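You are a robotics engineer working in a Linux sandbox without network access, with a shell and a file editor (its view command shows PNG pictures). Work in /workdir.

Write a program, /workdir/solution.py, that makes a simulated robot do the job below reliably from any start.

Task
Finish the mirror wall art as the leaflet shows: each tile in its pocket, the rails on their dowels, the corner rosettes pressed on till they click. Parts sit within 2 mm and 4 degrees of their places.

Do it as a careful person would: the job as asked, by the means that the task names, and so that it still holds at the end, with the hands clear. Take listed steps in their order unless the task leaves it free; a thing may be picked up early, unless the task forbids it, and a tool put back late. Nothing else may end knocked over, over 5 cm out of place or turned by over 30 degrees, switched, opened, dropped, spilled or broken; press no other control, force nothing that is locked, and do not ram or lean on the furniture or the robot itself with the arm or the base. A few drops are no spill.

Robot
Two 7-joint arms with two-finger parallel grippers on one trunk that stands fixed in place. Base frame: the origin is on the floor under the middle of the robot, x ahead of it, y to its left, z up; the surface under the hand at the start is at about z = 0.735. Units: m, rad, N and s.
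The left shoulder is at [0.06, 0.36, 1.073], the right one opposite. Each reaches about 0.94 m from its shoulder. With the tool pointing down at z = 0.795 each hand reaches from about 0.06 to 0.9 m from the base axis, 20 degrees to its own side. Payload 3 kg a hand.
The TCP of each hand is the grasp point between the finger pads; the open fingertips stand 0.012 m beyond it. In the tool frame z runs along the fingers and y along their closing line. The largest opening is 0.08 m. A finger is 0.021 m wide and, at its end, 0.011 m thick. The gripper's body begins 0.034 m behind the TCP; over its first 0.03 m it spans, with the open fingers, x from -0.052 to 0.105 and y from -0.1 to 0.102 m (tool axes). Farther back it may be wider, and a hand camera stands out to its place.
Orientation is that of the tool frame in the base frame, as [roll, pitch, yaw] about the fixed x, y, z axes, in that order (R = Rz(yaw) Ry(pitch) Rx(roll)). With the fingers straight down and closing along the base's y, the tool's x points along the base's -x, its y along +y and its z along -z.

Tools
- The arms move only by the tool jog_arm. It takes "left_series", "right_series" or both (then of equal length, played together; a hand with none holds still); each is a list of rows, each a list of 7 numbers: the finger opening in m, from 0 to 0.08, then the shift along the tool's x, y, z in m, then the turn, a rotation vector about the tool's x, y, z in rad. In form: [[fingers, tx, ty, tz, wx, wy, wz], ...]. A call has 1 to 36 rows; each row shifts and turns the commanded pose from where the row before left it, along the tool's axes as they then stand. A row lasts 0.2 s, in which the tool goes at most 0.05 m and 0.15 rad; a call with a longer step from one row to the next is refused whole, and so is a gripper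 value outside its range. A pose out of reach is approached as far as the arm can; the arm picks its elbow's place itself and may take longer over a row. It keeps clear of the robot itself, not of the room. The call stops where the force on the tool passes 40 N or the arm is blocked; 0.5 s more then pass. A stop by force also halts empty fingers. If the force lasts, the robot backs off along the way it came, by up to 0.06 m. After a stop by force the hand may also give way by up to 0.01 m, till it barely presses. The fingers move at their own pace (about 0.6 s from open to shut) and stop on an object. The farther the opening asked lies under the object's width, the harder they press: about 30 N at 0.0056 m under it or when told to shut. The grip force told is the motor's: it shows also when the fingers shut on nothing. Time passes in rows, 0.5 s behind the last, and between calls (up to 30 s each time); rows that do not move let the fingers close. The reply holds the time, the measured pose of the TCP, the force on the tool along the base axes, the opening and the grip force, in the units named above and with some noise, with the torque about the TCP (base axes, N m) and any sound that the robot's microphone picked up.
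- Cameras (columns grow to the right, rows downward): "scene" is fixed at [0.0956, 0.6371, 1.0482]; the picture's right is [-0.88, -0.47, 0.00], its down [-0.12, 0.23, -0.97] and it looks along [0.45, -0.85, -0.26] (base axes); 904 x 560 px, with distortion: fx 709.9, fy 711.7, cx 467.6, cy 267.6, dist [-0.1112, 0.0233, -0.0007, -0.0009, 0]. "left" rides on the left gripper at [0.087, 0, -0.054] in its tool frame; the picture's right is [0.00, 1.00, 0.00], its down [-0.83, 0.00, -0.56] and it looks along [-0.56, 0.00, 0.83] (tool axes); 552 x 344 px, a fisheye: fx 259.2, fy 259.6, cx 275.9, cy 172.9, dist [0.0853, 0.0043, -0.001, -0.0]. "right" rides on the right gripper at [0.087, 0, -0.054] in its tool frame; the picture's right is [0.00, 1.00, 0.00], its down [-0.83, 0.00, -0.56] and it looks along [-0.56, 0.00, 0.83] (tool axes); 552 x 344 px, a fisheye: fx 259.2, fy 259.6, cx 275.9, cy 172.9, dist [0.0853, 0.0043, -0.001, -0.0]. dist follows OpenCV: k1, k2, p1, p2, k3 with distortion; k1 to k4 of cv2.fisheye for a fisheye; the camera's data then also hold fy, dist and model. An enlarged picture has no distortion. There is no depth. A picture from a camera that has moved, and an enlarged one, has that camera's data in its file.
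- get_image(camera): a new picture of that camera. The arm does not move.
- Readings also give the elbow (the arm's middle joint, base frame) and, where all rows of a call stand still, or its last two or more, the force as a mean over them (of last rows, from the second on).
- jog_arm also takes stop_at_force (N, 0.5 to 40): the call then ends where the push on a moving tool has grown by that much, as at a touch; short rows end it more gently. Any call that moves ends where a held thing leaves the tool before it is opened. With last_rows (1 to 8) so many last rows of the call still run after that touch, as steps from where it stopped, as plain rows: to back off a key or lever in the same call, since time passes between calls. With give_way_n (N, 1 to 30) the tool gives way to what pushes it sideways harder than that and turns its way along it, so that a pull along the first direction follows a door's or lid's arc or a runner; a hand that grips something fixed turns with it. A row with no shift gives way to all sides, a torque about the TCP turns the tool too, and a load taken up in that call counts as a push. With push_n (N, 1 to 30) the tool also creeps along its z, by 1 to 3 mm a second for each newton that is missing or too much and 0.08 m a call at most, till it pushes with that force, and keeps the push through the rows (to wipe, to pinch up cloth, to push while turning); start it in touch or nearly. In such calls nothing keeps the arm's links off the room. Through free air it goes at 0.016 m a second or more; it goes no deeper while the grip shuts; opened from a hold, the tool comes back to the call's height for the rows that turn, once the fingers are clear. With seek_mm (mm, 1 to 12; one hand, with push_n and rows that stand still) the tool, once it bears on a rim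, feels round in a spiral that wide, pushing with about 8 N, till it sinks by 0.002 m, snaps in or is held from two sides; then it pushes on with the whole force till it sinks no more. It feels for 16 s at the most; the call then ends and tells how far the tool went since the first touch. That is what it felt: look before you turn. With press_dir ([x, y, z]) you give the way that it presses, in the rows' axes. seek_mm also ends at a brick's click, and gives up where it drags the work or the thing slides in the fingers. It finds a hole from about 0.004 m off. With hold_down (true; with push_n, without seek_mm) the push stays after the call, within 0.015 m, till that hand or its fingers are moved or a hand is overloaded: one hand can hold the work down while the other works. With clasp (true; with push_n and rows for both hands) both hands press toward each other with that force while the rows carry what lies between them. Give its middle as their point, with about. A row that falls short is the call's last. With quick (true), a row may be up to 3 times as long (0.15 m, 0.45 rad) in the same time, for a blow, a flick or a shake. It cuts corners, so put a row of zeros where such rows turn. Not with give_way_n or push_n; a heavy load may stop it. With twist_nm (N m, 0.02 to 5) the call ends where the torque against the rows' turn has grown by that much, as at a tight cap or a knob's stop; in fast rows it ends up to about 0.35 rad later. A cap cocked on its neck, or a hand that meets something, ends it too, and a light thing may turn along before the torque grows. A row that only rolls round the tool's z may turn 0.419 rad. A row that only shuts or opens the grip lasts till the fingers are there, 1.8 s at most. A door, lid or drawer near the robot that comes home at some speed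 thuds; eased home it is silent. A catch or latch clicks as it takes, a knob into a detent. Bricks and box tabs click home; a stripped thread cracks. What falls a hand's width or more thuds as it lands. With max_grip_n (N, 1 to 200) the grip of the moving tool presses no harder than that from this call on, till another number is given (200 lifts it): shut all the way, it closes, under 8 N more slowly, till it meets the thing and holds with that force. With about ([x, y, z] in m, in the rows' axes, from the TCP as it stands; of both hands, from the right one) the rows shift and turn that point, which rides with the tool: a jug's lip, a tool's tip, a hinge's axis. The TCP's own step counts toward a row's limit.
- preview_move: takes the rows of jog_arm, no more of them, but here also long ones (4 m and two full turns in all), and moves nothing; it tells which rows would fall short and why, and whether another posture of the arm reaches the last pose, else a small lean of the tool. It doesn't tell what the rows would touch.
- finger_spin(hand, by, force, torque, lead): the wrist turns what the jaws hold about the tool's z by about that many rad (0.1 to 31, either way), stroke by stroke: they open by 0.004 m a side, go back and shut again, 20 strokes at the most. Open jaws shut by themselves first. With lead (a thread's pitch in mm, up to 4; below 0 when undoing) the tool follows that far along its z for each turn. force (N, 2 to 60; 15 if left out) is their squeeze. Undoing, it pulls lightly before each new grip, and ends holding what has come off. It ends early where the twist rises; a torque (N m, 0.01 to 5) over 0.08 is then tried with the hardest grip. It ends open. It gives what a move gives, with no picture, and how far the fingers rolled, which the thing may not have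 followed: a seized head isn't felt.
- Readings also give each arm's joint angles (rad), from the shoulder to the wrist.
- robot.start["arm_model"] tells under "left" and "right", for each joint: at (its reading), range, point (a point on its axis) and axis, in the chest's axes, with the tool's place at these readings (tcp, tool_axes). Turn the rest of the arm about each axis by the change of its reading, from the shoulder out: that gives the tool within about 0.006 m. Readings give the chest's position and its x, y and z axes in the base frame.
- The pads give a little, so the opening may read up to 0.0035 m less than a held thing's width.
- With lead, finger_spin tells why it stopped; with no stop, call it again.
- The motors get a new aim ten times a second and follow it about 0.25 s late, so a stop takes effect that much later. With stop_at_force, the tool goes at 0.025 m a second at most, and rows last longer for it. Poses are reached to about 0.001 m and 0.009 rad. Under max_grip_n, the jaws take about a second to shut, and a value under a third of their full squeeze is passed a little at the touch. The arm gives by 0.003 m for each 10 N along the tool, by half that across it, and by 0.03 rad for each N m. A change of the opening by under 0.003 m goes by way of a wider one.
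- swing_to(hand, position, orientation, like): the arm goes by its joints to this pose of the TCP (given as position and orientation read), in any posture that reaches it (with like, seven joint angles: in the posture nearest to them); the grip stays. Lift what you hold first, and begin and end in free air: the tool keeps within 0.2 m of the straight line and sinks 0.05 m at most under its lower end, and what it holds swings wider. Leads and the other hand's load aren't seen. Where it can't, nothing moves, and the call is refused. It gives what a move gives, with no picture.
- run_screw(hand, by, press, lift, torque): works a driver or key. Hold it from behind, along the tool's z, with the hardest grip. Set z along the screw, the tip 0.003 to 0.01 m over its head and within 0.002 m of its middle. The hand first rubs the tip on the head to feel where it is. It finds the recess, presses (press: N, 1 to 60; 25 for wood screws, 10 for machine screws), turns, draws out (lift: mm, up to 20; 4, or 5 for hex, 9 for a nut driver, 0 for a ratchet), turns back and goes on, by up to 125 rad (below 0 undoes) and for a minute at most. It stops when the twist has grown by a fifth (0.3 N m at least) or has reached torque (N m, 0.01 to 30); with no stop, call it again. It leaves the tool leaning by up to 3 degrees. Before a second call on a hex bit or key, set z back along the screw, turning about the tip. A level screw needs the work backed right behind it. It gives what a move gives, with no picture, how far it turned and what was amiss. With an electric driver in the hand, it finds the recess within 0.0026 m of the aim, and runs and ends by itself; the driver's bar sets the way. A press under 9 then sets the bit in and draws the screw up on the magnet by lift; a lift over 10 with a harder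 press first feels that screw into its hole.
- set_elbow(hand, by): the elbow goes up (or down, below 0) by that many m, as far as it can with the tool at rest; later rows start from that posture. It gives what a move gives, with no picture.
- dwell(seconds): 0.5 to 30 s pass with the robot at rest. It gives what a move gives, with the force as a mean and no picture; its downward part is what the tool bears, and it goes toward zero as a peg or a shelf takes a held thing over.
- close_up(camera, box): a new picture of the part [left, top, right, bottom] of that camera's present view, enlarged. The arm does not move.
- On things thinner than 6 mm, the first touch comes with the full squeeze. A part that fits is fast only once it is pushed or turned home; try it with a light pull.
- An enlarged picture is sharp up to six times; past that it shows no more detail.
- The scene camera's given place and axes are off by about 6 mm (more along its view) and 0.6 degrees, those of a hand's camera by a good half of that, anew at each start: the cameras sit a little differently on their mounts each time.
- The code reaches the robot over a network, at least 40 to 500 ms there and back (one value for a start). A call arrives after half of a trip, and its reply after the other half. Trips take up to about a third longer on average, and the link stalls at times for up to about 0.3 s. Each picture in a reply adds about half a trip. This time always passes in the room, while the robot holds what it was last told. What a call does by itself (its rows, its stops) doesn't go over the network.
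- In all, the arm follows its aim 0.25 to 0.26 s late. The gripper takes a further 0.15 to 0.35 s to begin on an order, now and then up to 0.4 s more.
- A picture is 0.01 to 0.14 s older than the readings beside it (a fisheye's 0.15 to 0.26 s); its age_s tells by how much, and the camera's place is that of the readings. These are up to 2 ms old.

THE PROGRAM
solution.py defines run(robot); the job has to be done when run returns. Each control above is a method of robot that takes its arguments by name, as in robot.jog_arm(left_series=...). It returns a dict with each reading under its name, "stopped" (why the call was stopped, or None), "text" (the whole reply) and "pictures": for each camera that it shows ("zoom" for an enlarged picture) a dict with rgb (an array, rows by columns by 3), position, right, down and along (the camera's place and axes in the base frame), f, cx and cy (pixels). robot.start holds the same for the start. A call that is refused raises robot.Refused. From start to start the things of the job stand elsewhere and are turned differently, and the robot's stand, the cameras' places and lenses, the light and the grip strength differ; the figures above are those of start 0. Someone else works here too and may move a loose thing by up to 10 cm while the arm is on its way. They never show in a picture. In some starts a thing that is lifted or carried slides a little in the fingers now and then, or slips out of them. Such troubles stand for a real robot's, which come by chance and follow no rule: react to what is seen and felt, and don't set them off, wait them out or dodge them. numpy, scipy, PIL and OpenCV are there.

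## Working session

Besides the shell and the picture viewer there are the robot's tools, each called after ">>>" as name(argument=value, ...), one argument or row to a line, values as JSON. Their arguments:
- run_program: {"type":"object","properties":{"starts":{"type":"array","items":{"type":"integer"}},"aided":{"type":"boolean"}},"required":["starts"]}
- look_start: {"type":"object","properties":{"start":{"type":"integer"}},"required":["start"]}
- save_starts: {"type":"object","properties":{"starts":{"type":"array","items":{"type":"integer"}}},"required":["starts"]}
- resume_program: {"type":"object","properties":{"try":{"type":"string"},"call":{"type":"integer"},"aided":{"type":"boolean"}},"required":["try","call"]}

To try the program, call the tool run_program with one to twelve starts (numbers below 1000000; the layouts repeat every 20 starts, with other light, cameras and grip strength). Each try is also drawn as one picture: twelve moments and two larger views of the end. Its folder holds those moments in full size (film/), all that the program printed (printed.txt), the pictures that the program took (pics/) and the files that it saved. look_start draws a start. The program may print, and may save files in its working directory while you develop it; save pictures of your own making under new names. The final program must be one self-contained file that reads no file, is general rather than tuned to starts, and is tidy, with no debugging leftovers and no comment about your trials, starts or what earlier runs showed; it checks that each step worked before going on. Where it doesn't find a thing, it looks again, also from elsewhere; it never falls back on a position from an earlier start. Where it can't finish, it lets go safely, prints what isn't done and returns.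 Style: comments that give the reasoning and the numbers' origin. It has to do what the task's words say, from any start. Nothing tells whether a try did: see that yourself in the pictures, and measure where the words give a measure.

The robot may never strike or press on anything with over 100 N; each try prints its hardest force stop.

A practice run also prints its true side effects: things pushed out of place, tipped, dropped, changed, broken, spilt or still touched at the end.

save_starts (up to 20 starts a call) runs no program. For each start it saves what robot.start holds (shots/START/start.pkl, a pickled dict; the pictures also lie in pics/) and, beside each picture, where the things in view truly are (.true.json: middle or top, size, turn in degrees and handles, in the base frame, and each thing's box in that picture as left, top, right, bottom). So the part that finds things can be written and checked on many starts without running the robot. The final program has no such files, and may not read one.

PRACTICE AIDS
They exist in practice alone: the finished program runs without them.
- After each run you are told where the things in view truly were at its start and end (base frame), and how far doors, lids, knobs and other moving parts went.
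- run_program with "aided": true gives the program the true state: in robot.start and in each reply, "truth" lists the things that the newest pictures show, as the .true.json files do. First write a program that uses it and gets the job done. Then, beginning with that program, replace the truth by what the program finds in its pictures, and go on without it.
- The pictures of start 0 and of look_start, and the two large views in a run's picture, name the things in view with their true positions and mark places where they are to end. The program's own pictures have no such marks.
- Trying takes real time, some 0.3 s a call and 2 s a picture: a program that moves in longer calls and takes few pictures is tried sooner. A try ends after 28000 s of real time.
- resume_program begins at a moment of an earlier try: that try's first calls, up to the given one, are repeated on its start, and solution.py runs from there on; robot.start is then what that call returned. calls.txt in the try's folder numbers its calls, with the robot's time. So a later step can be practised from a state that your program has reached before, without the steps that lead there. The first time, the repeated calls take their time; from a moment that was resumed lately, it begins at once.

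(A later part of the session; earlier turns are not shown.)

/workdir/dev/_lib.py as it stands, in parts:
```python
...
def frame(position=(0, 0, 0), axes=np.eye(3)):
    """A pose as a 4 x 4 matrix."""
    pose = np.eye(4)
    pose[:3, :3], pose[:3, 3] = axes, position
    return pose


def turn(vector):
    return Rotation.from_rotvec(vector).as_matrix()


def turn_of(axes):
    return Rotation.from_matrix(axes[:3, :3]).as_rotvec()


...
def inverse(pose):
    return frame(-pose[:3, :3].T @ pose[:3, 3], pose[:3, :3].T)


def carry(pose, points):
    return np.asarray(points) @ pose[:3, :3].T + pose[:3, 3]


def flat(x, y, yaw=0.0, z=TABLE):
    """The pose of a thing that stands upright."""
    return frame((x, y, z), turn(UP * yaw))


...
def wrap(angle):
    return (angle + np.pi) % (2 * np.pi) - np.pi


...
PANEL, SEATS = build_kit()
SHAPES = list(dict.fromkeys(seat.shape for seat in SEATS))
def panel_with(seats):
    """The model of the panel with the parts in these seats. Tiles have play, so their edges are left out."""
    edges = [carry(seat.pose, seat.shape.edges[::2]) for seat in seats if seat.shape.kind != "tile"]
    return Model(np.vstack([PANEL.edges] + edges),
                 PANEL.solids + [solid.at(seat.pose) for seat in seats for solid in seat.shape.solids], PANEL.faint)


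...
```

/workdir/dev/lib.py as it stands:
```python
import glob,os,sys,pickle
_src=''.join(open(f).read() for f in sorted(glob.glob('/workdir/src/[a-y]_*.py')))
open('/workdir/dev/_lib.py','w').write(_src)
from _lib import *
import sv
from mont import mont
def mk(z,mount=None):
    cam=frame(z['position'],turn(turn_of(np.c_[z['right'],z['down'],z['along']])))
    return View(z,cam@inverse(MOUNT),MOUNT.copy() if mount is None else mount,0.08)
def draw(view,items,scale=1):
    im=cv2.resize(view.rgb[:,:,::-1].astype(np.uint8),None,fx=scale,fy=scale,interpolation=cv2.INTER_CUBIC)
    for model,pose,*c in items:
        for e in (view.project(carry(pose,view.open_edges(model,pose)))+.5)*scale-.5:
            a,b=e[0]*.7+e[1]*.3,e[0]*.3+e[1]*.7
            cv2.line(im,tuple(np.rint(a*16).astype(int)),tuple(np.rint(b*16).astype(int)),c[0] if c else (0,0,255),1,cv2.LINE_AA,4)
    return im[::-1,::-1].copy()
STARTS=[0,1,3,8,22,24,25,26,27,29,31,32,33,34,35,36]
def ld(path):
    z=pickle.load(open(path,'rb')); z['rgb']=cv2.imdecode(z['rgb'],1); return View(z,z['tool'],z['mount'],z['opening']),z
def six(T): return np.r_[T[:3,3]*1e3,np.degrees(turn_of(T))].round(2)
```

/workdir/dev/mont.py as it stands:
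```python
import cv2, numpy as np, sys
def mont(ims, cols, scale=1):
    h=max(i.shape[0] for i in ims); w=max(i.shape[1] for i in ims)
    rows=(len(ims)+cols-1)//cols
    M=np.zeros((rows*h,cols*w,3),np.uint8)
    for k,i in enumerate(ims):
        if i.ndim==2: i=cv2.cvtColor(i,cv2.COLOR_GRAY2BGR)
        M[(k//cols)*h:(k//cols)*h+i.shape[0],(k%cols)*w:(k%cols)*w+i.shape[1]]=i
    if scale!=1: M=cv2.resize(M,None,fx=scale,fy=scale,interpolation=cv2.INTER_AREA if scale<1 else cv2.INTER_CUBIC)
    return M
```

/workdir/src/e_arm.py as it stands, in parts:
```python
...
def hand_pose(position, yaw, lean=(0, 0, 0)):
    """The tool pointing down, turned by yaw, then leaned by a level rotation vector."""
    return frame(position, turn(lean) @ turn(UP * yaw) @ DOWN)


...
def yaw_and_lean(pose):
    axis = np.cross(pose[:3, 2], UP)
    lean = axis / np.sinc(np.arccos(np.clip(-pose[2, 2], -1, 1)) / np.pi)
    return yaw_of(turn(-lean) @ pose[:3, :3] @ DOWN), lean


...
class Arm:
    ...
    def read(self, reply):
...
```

```bash
cd /workdir/dev; cat > an25.py <<'E'
from lib import *
import re,ast,sys
S=pickle.load(open('../shots/4/start.pkl','rb')); M=S['arm_model']['right']
P=np.array(M['point'])+S['chest position']; A=np.array(M['axis']); A/=np.linalg.norm(A,axis=1)[:,None]; Q0=np.array(M['at']); RG=np.array(M['range'])
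T0=frame(np.array(M['tcp'])+S['chest position'],turn(turn_of(np.array(M['tool_axes']).T)))
def fk(q):
    T=np.eye(4); pts=[]; ax=[]
    Rs=turn(A*(q-Q0)[:,None])
    for p,a,R in zip(P,A,Rs):
        pts.append(carry(T,p)); ax.append(T[:3,:3]@a); T=T@frame(p-R@p,R)
    T=T@T0; pts=np.array(pts); ax=np.array(ax)
    return T,pts,np.vstack([np.cross(ax,T[:3,3]-pts).T,ax.T])
def sim(q,goal,W=np.ones(7),k=0,rest=None):
    T=fk(q)[0]; (y0,l0),(y1,l1)=yaw_and_lean(T),yaw_and_lean(goal); by=wrap(y1-y0)
    n=int(max(np.linalg.norm(goal[:3,3]-T[:3,3])/.01,(abs(by)+np.linalg.norm(l1-l0))/.03))+1
    for s in np.r_[np.arange(1,n+1)/n,1,1]:
        G=hand_pose(T[:3,3]+(goal[:3,3]-T[:3,3])*s,y0+by*s,l0+(l1-l0)*s); C,_,J=fk(q)
        e=np.r_[G[:3,3]-C[:3,3],turn_of(G[:3,:3]@C[:3,:3].T)]
        Ji=(W[:,None]*J.T)@np.linalg.inv(J@(W[:,None]*J.T)+1e-6*np.eye(6)); q=q+Ji@e
    return q
def load(run):
    rows=[]
    for l in open(f'../runs/{run}/joints.txt'):
        if 'right' not in l: continue
        p,q,e=[np.array(ast.literal_eval(x)) for x in re.findall(r'\[.*?\]',l)]; rows.append((int(l.split()[0]),q))
    return rows
if __name__=='__main__':
  rows=load('026_start24'); out=[]
  for (c0,q0),(c1,q1) in zip(rows,rows[1:]):
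    T0_,T1=fk(q0)[0],fk(q1)[0]
    d=np.linalg.norm(T0_[:3,3]-T1[:3,3])+.25*np.linalg.norm(turn_of(inverse(T0_)@T1))
    if d<0.1 or d>0.36: continue
    q=sim(q0,T1); out.append(np.abs(q-q1).max())
    if len(out)<45: print(c1,round(d,2),'dq',(q1-q0).round(2),'err',(q-q1).round(2),'q',q1.round(1))
  print(len(out),np.percentile(out,[25,50,75,90,100]).round(2))
E
python3 an25.py
```

```text
2 0.23 dq [ 0.11  0.47  0.16 -0.69 -0.02  0.33  0.28] err [-0.01  0.    0.01  0.   -0.    0.    0.  ] q [-0.2  0.   0.2  1.9 -0.   1.3 -0.1]
4 0.25 dq [ 0.25  0.1   0.2  -0.11  0.01  0.01  0.44] err [-0.01  0.    0.01 -0.   -0.    0.    0.  ] q [ 0.   0.1  0.4  1.8 -0.   1.3  0.4]
6 0.3 dq [ 0.51  0.65  0.06 -0.96 -0.21  0.32  0.47] err [-0.01  0.    0.01 -0.   -0.01  0.    0.  ] q [ 0.5  0.8  0.4  0.9 -0.2  1.6  0.8]
8 0.23 dq [-0.14 -0.32  0.17  0.61  0.26 -0.11  0.11] err [ 0.02 -0.01 -0.03 -0.    0.01  0.   -0.01] q [0.4 0.5 0.6 1.5 0.  1.5 0.9]
10 0.3 dq [-0.36 -0.62 -0.21  0.7   0.15 -0.03 -0.61] err [-0.01 -0.    0.01 -0.    0.    0.   -0.  ] q [ 0.  -0.2  0.4  2.2  0.2  1.5  0.3]
12 0.25 dq [-0.21 -0.11 -0.3   0.12 -0.22  0.02 -0.44] err [-0.01 -0.    0.01  0.    0.   -0.   -0.  ] q [-0.2 -0.3  0.1  2.3 -0.   1.5 -0.1]
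14 0.25 dq [ 0.21 -0.23  0.27  0.5   0.3  -0.37  0.27] err [ 0.03  0.   -0.03  0.   -0.01 -0.    0.01] q [ 0.  -0.5  0.3  2.8  0.3  1.1  0.2]
16 0.3 dq [ 0.13  0.02 -0.17  0.12 -0.19 -0.31 -0.92] err [-0.01 -0.    0.01 -0.    0.01  0.   -0.  ] q [ 0.2 -0.5  0.2  2.9  0.1  0.8 -0.8]
17 0.16 dq [ 0.04  0.02 -0.09  0.06 -0.17 -0.17 -0.46] err [-0.   -0.    0.01  0.    0.   -0.   -0.  ] q [ 0.2 -0.4  0.1  3.  -0.1  0.6 -1.2]
19 0.24 dq [-0.09  0.04  0.19  0.    0.24 -0.02  0.74] err [ 0.02  0.   -0.03  0.   -0.02 -0.    0.01] q [ 0.1 -0.4  0.3  3.   0.1  0.6 -0.5]
20 0.21 dq [-0.05  0.05  0.13 -0.    0.16 -0.02  0.65] err [-0.01 -0.    0.01 -0.    0.    0.   -0.  ] q [ 0.1 -0.4  0.4  3.   0.3  0.6  0.2]
22 0.21 dq [-0.11  0.25 -0.09 -0.52 -0.14  0.73  0.  ] err [-0. -0.  0. -0.  0.  0. -0.] q [-0.1 -0.1  0.3  2.5  0.2  1.3  0.2]
24 0.32 dq [-0.05 -0.26 -0.04  0.38  0.47 -0.43  0.64] err [-0.01 -0.    0.01 -0.    0.    0.   -0.  ] q [-0.1 -0.4  0.3  2.8  0.6  0.9  0.8]
27 0.32 dq [-0.16 -0.   -0.16 -0.04 -0.55  0.12 -0.65] err [-0.01 -0.    0.01 -0.    0.    0.   -0.  ] q [-0.3 -0.4  0.1  2.8  0.2  1.   0.2]
28 0.12 dq [-0.04  0.03 -0.05 -0.03 -0.18  0.02 -0.25] err [-0. -0.  0. -0.  0.  0. -0.] q [-0.3 -0.4  0.1  2.8  0.   1.  -0. ]
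32 0.25 dq [ 0.03  0.51 -0.06  0.15 -0.08 -0.96 -0.26] err [-0.01  0.    0.   -0.   -0.01  0.    0.01] q [-0.3  0.1 -0.   3.  -0.   0.  -0.3]
36 0.24 dq [ 0.   -0.09  0.13 -0.54  0.03  0.68  0.14] err [ 0.05  0.   -0.05  0.   -0.01 -0.    0.01] q [-0.3 -0.2  0.2  2.5  0.   0.9 -0.2]
37 0.14 dq [ 0.02  0.15  0.03 -0.44 -0.02  0.32  0.09] err [-0.01 -0.    0.01  0.    0.    0.   -0.  ] q [-0.2 -0.   0.2  2.   0.   1.3 -0.1]
39 0.25 dq [ 0.24  0.15  0.22 -0.16  0.    0.02  0.46] err [-0.01  0.    0.01  0.   -0.   -0.    0.  ] q [-0.   0.1  0.4  1.9  0.   1.3  0.4]
41 0.31 dq [ 0.55  0.7   0.05 -1.01 -0.25  0.31  0.48] err [-0.01  0.    0.02 -0.   -0.01  0.    0.  ] q [ 0.5  0.8  0.4  0.9 -0.2  1.6  0.9]
43 0.24 dq [-0.16 -0.33  0.17  0.6   0.29 -0.09  0.09] err [ 0.02 -0.01 -0.03 -0.    0.01  0.   -0.01] q [0.4 0.5 0.6 1.5 0.  1.5 1. ]
45 0.3 dq [-0.36 -0.66 -0.2   0.75  0.18 -0.05 -0.6 ] err [-0.01 -0.    0.01 -0.    0.    0.   -0.  ] q [ 0.  -0.2  0.4  2.2  0.2  1.5  0.4]
47 0.26 dq [-0.25 -0.14 -0.29  0.15 -0.23  0.03 -0.48] err [ 0.03  0.   -0.03 -0.   -0.01  0.    0.01] q [-0.2 -0.3  0.1  2.4 -0.   1.5 -0.1]
49 0.24 dq [ 0.25 -0.17  0.23  0.45  0.29 -0.37  0.25] err [-0.01 -0.    0.01 -0.    0.    0.   -0.  ] q [ 0.  -0.5  0.4  2.8  0.3  1.1  0.1]
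51 0.31 dq [-0.36  0.38 -0.29 -0.26 -0.28 -0.1  -0.14] err [-0.01 -0.    0.01 -0.    0.    0.   -0.  ] q [-0.3 -0.1  0.1  2.6  0.   1.  -0. ]
55 0.23 dq [ 0.02  0.39 -0.02  0.01 -0.19 -0.46 -0.15] err [-0.01  0.    0.01 -0.   -0.    0.    0.  ] q [-0.3  0.3  0.   2.6 -0.2  0.6 -0.2]
61 0.13 dq [ 0.02 -0.21  0.08  0.08  0.02  0.08 -0.15] err [-0.01  0.    0.01 -0.   -0.    0.    0.  ] q [-0.3  0.2  0.2  2.6 -0.2  0.6 -0.3]
62 0.18 dq [ 0.08 -0.02  0.08  0.05 -0.13 -0.08 -0.17] err [-0.  0.  0. -0. -0.  0.  0.] q [-0.3  0.1  0.2  2.7 -0.3  0.5 -0.4]
63 0.22 dq [ 0.12  0.02  0.08 -0.02 -0.22 -0.01 -0.15] err [-0.01  0.    0.   -0.   -0.    0.    0.  ] q [-0.1  0.2  0.3  2.6 -0.5  0.5 -0.6]
64 0.15 dq [ 0.11  0.14 -0.01 -0.08 -0.26 -0.01  0.01] err [ 0. -0. -0.  0.  0. -0. -0.] q [-0.   0.3  0.3  2.6 -0.8  0.5 -0.6]
82 0.31 dq [-0.04 -0.28  0.08  0.02  0.68  0.26  0.31] err [-0.01 -0.    0.01  0.    0.   -0.   -0.  ] q [-0.1 -0.   0.4  2.6 -0.1  0.8 -0.3]
83 0.23 dq [-0.02 -0.11 -0.02 -0.08  0.21  0.29  0.48] err [-0.01 -0.    0.01 -0.    0.    0.   -0.  ] q [-0.1 -0.1  0.4  2.5  0.1  1.   0.1]
85 0.31 dq [-0.27 -0.06 -0.3   0.1  -0.1  -0.03 -0.13] err [-0.01 -0.    0.01 -0.    0.    0.   -0.  ] q [-0.4 -0.2  0.1  2.6  0.   1.   0. ]
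90 0.24 dq [ 0.    0.49  0.04 -0.17 -0.22 -0.13 -0.13] err [ 0.03 -0.   -0.03  0.    0.01 -0.   -0.01] q [-0.4  0.4  0.1  2.4 -0.2  0.9 -0.1]
97 0.16 dq [ 0.06 -0.16  0.07  0.24 -0.09 -0.19 -0.14] err [-0.  0.  0. -0. -0.  0.  0.] q [-0.3  0.1  0.2  2.7 -0.3  0.7 -0.3]
98 0.2 dq [ 0.12 -0.14  0.11  0.22 -0.17 -0.17 -0.05] err [-0.01 -0.    0.01  0.    0.   -0.   -0.  ] q [-0.2 -0.1  0.3  3.  -0.5  0.5 -0.4]
99 0.28 dq [ 1.01 -0.07 -0.5   0.08 -0.26  0.12  0.12] err [-0.72 -0.03  0.78  0.02  0.18 -0.07 -0.12] q [ 0.8 -0.1 -0.2  3.  -0.7  0.7 -0.3]
111 0.18 dq [-0.07  0.07 -0.04 -0.19  0.18  0.29  0.3 ] err [ 0.01 -0.   -0.01  0.   -0.   -0.    0.  ] q [ 0.6 -0.2 -0.3  2.7  0.1  1.3  0.2]
113 0.23 dq [-0.21 -0.14 -0.1   0.11 -0.22 -0.2   0.3 ] err [-0.02  0.    0.03  0.    0.01 -0.   -0.01] q [ 0.4 -0.4 -0.4  2.8 -0.1  1.1  0.5]
114 0.14 dq [-0.15 -0.01 -0.05  0.02 -0.07 -0.15  0.13] err [ 0.01 -0.   -0.01 -0.   -0.    0.    0.  ] q [ 0.3 -0.4 -0.5  2.8 -0.2  1.   0.7]
115 0.14 dq [-0.11  0.03 -0.07 -0.01 -0.01 -0.16  0.09] err [ 0.01 -0.   -0.01 -0.   -0.    0.    0.  ] q [ 0.2 -0.3 -0.6  2.8 -0.2  0.8  0.7]
119 0.14 dq [-0.06  0.27  0.05  0.   -0.12 -0.33  0.29] err [ 0.02 -0.   -0.02 -0.   -0.    0.    0.  ] q [ 0.1 -0.  -0.6  2.7 -0.3  0.4  1.1]
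120 0.17 dq [ 0.07  0.46 -0.08 -0.09 -0.23 -0.42  0.5 ] err [ 0.04  0.01 -0.    0.01  0.17 -0.01 -0.14] q [ 0.2  0.4 -0.7  2.7 -0.5 -0.   1.6]
128 0.25 dq [-0.01 -0.44  0.07  0.01  0.12  0.56 -0.71] err [-0.12  0.    0.12  0.    0.01 -0.   -0.01] q [ 0.3 -0.  -0.7  2.7 -0.4  0.5  0.9]
205 [0.   0.01 0.01 0.03 0.78]
```

```bash
cd /workdir
grep "inspect.*short" runs/026_start24/log.txt | cut -c1-150; cd dev; python3 - <<'E'
from lib import *
from an25 import fk
import re
for q in ([-1.941,-1.386,2.231,2.499,1.581,0.229,0.539],[-1.932,-1.497,2.264,2.566,2.011,0.304,0.161]):
    T,p,J=fk(np.array(q)); print(p.round(3)[3:],J[3:,5].round(2))
ims=[]
log=open('../runs/026_start24/log.txt').read()
L=re.findall(r'inspect v(\d+) <short rail [^>]*> True \[(.*?)\]',log)
sh=[s for s in SHAPES if s.name=='short rail'][0]
for n,p in L[2:7]:
    v,z=ld(f'../runs/026_start24/v{n}.pkl'); p=eval(p); ims.append(draw(v,[(sh,flat(p[0]/1e3,p[1]/1e3,np.radians(p[3])))] if len(ims)%2 else []))
v,z=ld('../runs/026_start24/v43.pkl'); ims.append(draw(v,[(panel_with([SEATS[10],SEATS[11]]),z['panel'])]))
cv2.imwrite('o.png',np.vstack([np.hstack(ims[:3]),np.hstack((ims[3:]+ims)[:3])]))
E
```

```text
68s c29  inspect v12 <long rail 0.88 [0.361, -0.435]> True [361.0, -434.9, 734.6, -176.7] [[0.76, 'short rail']]
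124s c52  inspect v21 <long rail 0.86 [0.442, -0.467]> True [442.0, -467.5, 734.8, -177.0] [[0.74, 'short rail']]
184s c87  inspect v27 <long rail 0.84 [0.422, -0.509]> True [422.0, -508.5, 734.8, 178.8] [[0.71, 'short rail']]
238s c117  inspect v31 <short rail 0.70 [0.428, -0.563]> True [427.5, -562.8, 735.1, -174.9] []
268s c131  inspect v32 <short rail 0.70 [0.419, -0.463]> False [418.6, -463.2, 735.1, -174.9] []
327s c160  inspect v41 <short rail 0.73 [0.425, -0.526]> True [424.6, -526.1, 735.2, -174.5] []
422s c202  inspect v52 <short rail 0.75 [0.423, -0.529]> True [422.6, -528.8, 735.2, -174.7] []
464s c225  inspect v56 <short rail 0.66 [0.311, -0.623]> True [311.1, -622.7, 735.2, -176.5] []
550s c257  inspect v64 <short rail 0.64 [0.312, -0.622]> True [312.1, -622.3, 735.1, -176.4] []
597s c274  inspect v65 <short rail 0.64 [0.395, -0.567]> False [395.4, -567.0, 735.1, -176.4] []
815s c373  inspect v110 <short rail 0.62 [0.327, -0.613]> False [327.2, -613.3, 735.0, -176.6] []
819s c375  inspect v111 <short rail 0.57 [0.327, -0.615]> True [326.6, -614.5, 735.0, -176.7] []
862s c391  inspect v112 <short rail 0.57 [0.41, -0.56]> False [410.2, -559.6, 735.0, -176.7] []
1106s c500  inspect v161 <short rail 0.64 [0.355, -0.599]> True [355.4, -598.8, 735.1, -175.9] []
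1183s c538  inspect v169 <short rail 0.65 [0.355, -0.599]> True [355.5, -599.3, 735.1, -176.0] []
[[ 0.237 -0.085  1.081]
 [ 0.375 -0.375  0.855]
 [ 0.375 -0.375  0.855]
 [ 0.429 -0.502  0.84 ]] [ 0.84  0.4  -0.36]
[[ 0.232 -0.084  1.044]
 [ 0.339 -0.406  0.846]
 [ 0.339 -0.406  0.846]
 [ 0.362 -0.543  0.841]] [ 0.98  0.17 -0.12]
```

View /workdir/dev/o.png

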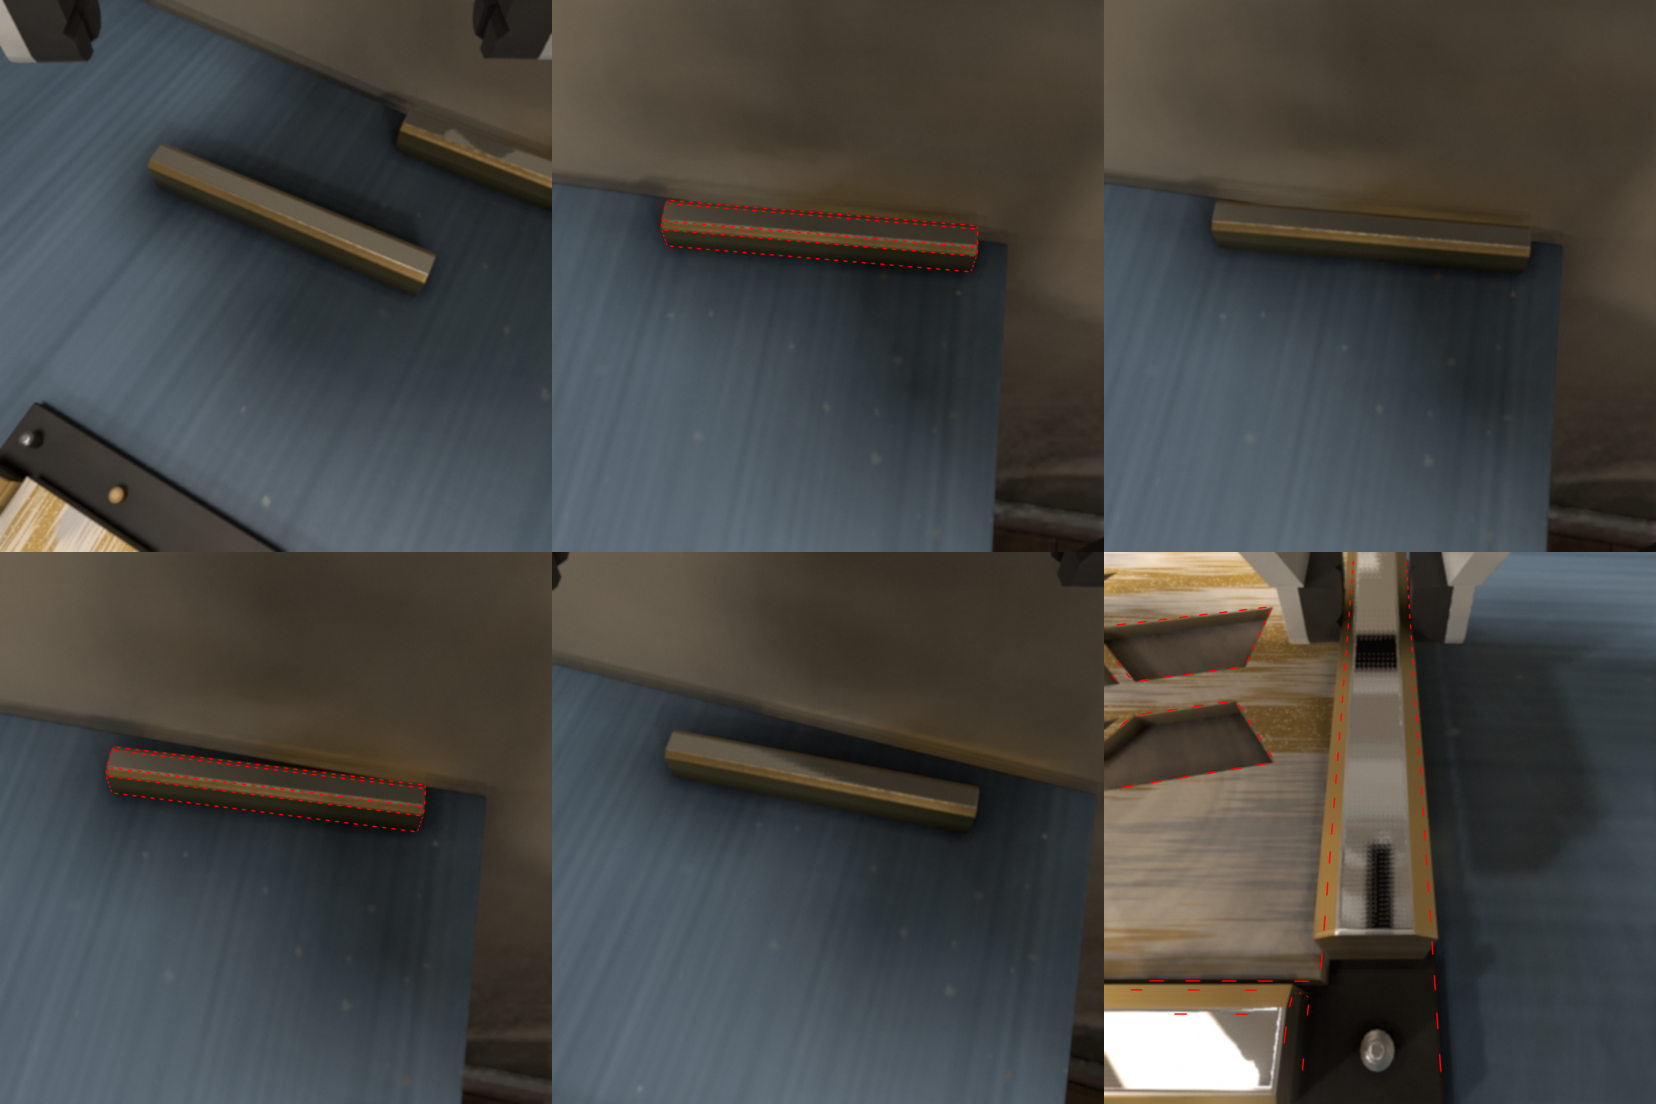

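```bash
cd /workdir; wc -l src/*.py; cat src/a_geom.py src/b_kit.py
```

```text
  146 src/a_geom.py
  101 src/b_kit.py
  209 src/c_vision.py
  228 src/d_survey.py
  216 src/e_arm.py
  188 src/f_plan.py
  365 src/g_job.py
 1453 total
import functools
import itertools

import cv2
import numpy as np
from scipy import ndimage
from scipy.optimize import least_squares
from scipy.spatial import ConvexHull
from scipy.spatial.transform import Rotation

MM = 0.001
TABLE = 0.735                      # height of the table top, from the robot's description
UP = np.array([0.0, 0.0, 1.0])


# ---------------------------------------------------------------- geometry

def frame(position=(0, 0, 0), axes=np.eye(3)):
    """A pose as a 4 x 4 matrix."""
    pose = np.eye(4)
    pose[:3, :3], pose[:3, 3] = axes, position
    return pose


def turn(vector):
    return Rotation.from_rotvec(vector).as_matrix()


def turn_of(axes):
    return Rotation.from_matrix(axes[:3, :3]).as_rotvec()


def nudge(six):
    """The pose that shifts by the first three numbers and turns by the last three."""
    return frame(six[:3], turn(six[3:6]))


def inverse(pose):
    return frame(-pose[:3, :3].T @ pose[:3, 3], pose[:3, :3].T)


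def carry(pose, points):
    return np.asarray(points) @ pose[:3, :3].T + pose[:3, 3]


def flat(x, y, yaw=0.0, z=TABLE):
    """The pose of a thing that stands upright."""
    return frame((x, y, z), turn(UP * yaw))


def yaw_of(pose):
    return np.arctan2(pose[1, 0], pose[0, 0])


def shifted(pose, by):
    return frame(pose[:3, 3] + by, pose[:3, :3])


def wrap(angle):
    return (angle + np.pi) % (2 * np.pi) - np.pi


def heading(angle):
    return np.array([np.cos(angle), np.sin(angle), 0.0])


def apart(a, b):
    """Distance between two points, seen from above."""
    return float(np.hypot(a[0] - b[0], a[1] - b[1]))


def ring(outline, z):
    return np.c_[outline, np.full(len(outline), z)]


def rectangle(half_x, half_y):
    return np.array([[-half_x, -half_y], [half_x, -half_y], [half_x, half_y], [-half_x, half_y]])


def circle(radius, count=24):
    angles = np.arange(count) * 2 * np.pi / count
    return radius * np.c_[np.cos(angles), np.sin(angles)]


def inset(outline, by):
    """A counter-clockwise convex outline with each side moved inward."""
    ahead = np.roll(outline, -1, 0) - outline
    after = ahead[:, ::-1] * [-1, 1] / np.linalg.norm(ahead, axis=1)[:, None]
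    before = np.roll(after, 1, 0)
    return outline + by * (before + after) / (1 + (before * after).sum(1))[:, None]


def sides(points):
    return list(zip(points, np.roll(points, -1, 0)))


def chop(lines, length):
    """Cuts lines into short pieces; the picture is asked about each piece on its own."""
    pieces = []
    for a, b in lines:
        points = np.linspace(a, b, max(1, round(np.linalg.norm(b - a) / length)) + 1)
        pieces += zip(points[:-1], points[1:])
    return np.array(pieces)


class Solid:
    """A convex body, kept as its corners and its planes (outward normal, offset)."""

    def __init__(self, corners, planes=None):
        self.corners = np.asarray(corners, float)
        self.planes = np.unique(ConvexHull(self.corners).equations.round(7), axis=0) if planes is None else planes
        self.box = self.corners.min(0), self.corners.max(0)

    def at(self, pose):
        return Solid(carry(pose, self.corners), self.planes @ inverse(pose))

    def heights(self, points):
        return points @ self.planes[:, :3].T + self.planes[:, 3]

    def bends_at(self, point):
        """Whether a point of the surface lies on an edge."""
        return np.ptp(self.planes[np.abs(self.heights(point)) < 1e-6, :3], axis=0).max() > 0.01

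    def gap(self, other):
        """A distance that the two bodies keep at the least; below 0 they may overlap."""
        return max(self.heights(other.corners).min(0).max(), other.heights(self.corners).min(0).max())

    def hides(self, eye, points, skin=0.15 * MM):
        """Which of the points the body covers. The skin keeps its own front edges in sight."""
        start, end = self.heights(points) + skin, self.heights(eye)[..., None, :] + skin
        share = start / np.where(start == end, 1e-12, start - end)
        enters = np.where(start > 0, np.where(end < 0, share, np.inf), 0).max(-1)
        leaves = np.where(end > 0, np.where(start < 0, share, -np.inf), 1).min(-1)
        return enters < leaves


def block(xs, ys, zs):
    return Solid(np.array(list(itertools.product(xs, ys, zs))))


def column(points, bottom, top):
    """The upright solid that stands on the outline of these points."""
    outline = points[ConvexHull(points[:, :2]).vertices, :2]
    return Solid(np.vstack([ring(outline, bottom), ring(outline, top)]))


# ---------------------------------------------------------------- the kit
# All measures of the kit, in mm, are taken from calibrated close-ups of its parts. The panel's
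# frame has its origin under the panel's middle, x along its length and z up, as the leaflet draws it.

BASE, FACE = (148.5, 108.5, 9), (125, 85, 21.4)    # half length, half width, height of the rim
LEDGE, POCKET_FLOOR = 9, 16                        # the heights at which rails and rosettes, and tiles, sit
PLAY = 0.6                                         # on each side of a tile
ROW_TURN = np.radians(12)
# Leaflet step, colour, the row's offset and width, then the pocket's middle along the row,
# its length at half width, and the slant of its two ends in degrees.
TILES = [
    (2, "silver", 0, 30, -76.45, 40.6, 25, -25),
    (2, "gold", 0, 30, -26.06, 51.7, -25, 11),
    (2, "silver", 0, 30, 24.05, 39.6, 11, -31),
    (2, "black", 0, 30, 72.4, 48.65, -31, 18),
    (3, "gold", 42, 20, -73.05, 37.7, -27, 31),
    (3, "black", 42, 20, -34.05, 31.7, 31, -21.5),
    (3, "silver", 42, 20, 10.0, 47.65, -22, 35),
    (4, "black", -43, 24, -15.0, 45.8, -30, 18.5),
    (4, "silver", -43, 24, 28.6, 32.6, 18.5, 40),
    (4, "gold", -43, 24, 71.55, 44.8, 40, -22),
]
# Every part has a 1.5 mm bevel at its foot that leads it in; from above it is never seen.
TILE_RINGS = [(0, 1.5), (0, 12.4), (1.6, 14)]      # inset and height
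RAIL_RINGS = [(9, 1.6), (9, 19.2), (5.4, 22)]      # half width and height
LONG_RAIL, SHORT_RAIL = 243, 163
STUD = (136, 96)                                   # the rails' dowels stand on the lines between the studs
ROSETTE_RINGS = [[(13, 1), (13, 23.3)],            # radius and height: stem, cap and gem
                 [(18, 23.3), (18, 31.5), (16.5, 33)],
                 [(13.4, 34.6), (7.8, 38.2)]]
# How far above its seat a part first meets the pocket's rim, the dowels or the stud.
ENTRY = {"tile": 5.4 * MM, "rail": 9 * MM, "rosette": 13 * MM}


class Model:
    """A thing's shape: the edges that a picture can show, and the solids that it fills."""

    def __init__(self, edges, solids, faint=3.0):
        self.edges, self.solids = edges, solids
        self.faint = faint                         # the slope of colour, per pixel, that counts as half an edge


class Shape(Model):
    """One sort of part, with its origin under its middle and x along its length."""

    def __init__(self, kind, name, colour, layers, period):
        layers = [[points * MM for points in rings] for rings in layers]
        solids = [Solid(np.vstack(rings)) for rings in layers]
        lines = [line for rings in layers for points in rings for line in sides(points)]
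        if period:
            lines += [line for lower, upper in zip(layers[0], layers[0][1:]) for line in zip(lower, upper)]
            lines = [line for line in lines if solids[0].bends_at(np.mean(line, 0))]
        super().__init__(chop(lines, (3.5 if kind == "tile" else 5) * MM), solids)
        self.kind, self.name, self.colour = kind, name, colour
        self.period = period                       # the turn after which it looks the same, 0 if round
        self.corners = np.vstack([solid.corners for solid in solids])
        self.width, self.height = np.ptp(self.corners[:, 1]), self.corners[:, 2].max()
        self.radius = np.hypot(*self.corners[:, :2].T).max()
        self.hull = column(self.corners, 0, self.height)


class Seat:
    """A place on the panel, the shape that belongs there and the leaflet's step that puts it there."""

    def __init__(self, step, shape, pose):
        self.step, self.shape, self.pose = step, shape, pose


def build_kit():
    """The panel's model and its seats in the leaflet's order."""
    seats, lines = [], []
    for step, colour, offset, width, middle, length, left, right in TILES:
        half, slants = width / 2 + PLAY, np.tan(np.radians([left, right]))
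        pocket = np.array([[-length / 2 - half * slants[0], -half], [length / 2 - half * slants[1], -half],
                           [length / 2 + half * slants[1], half], [-length / 2 + half * slants[0], half]])
        rings = [ring(inset(pocket, PLAY + by), z) for by, z in TILE_RINGS]
        tile = Shape("tile", f"{colour} tile {np.ptp(rings[0][:, 0]):.0f} x {width}", colour, [rings], 2 * np.pi)
        pose = flat(0, 0, ROW_TURN, 0) @ flat(middle * MM, offset * MM, 0, POCKET_FLOOR * MM)
        seats.append(Seat(step, tile, pose))
        lines += sides(carry(pose, ring(pocket, FACE[2] - POCKET_FLOOR) * MM))
    for name, length, (x, y), yaw in (("long rail", LONG_RAIL, (0, STUD[1]), 0),
                                      ("short rail", SHORT_RAIL, (STUD[0], 0), np.pi / 2)):
        rail = Shape("rail", name, "gold", [[ring(rectangle(length / 2, half), z) for half, z in RAIL_RINGS]], np.pi)
        seats += [Seat(5, rail, flat(side * x * MM, side * y * MM, yaw, LEDGE * MM)) for side in (1, -1)]
    rosette = Shape("rosette", "rosette", "gold", [[ring(circle(r), z) for r, z in rings] for rings in ROSETTE_RINGS], 0)
    seats += [Seat(6, rosette, flat(x * MM, y * MM, 0, LEDGE * MM)) for x, y in rectangle(*STUD)]
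    slabs = [[ring(rectangle(x, y), z) * MM for z in (0, top)] for x, y, top in (BASE, FACE)]
    lines += sides(slabs[1][1]) + sides(slabs[0][1]) + sides(slabs[0][0])
    return Model(chop(lines, 7 * MM), [Solid(np.vstack(rings)) for rings in slabs], faint=7.0), seats


PANEL, SEATS = build_kit()
SHAPES = list(dict.fromkeys(seat.shape for seat in SEATS))


def panel_with(seats):
    """The model of the panel with the parts in these seats. Tiles have play, so their edges are left out."""
    edges = [carry(seat.pose, seat.shape.edges[::2]) for seat in seats if seat.shape.kind != "tile"]
    return Model(np.vstack([PANEL.edges] + edges),
                 PANEL.solids + [solid.at(seat.pose) for seat in seats for solid in seat.shape.solids], PANEL.faint)
```

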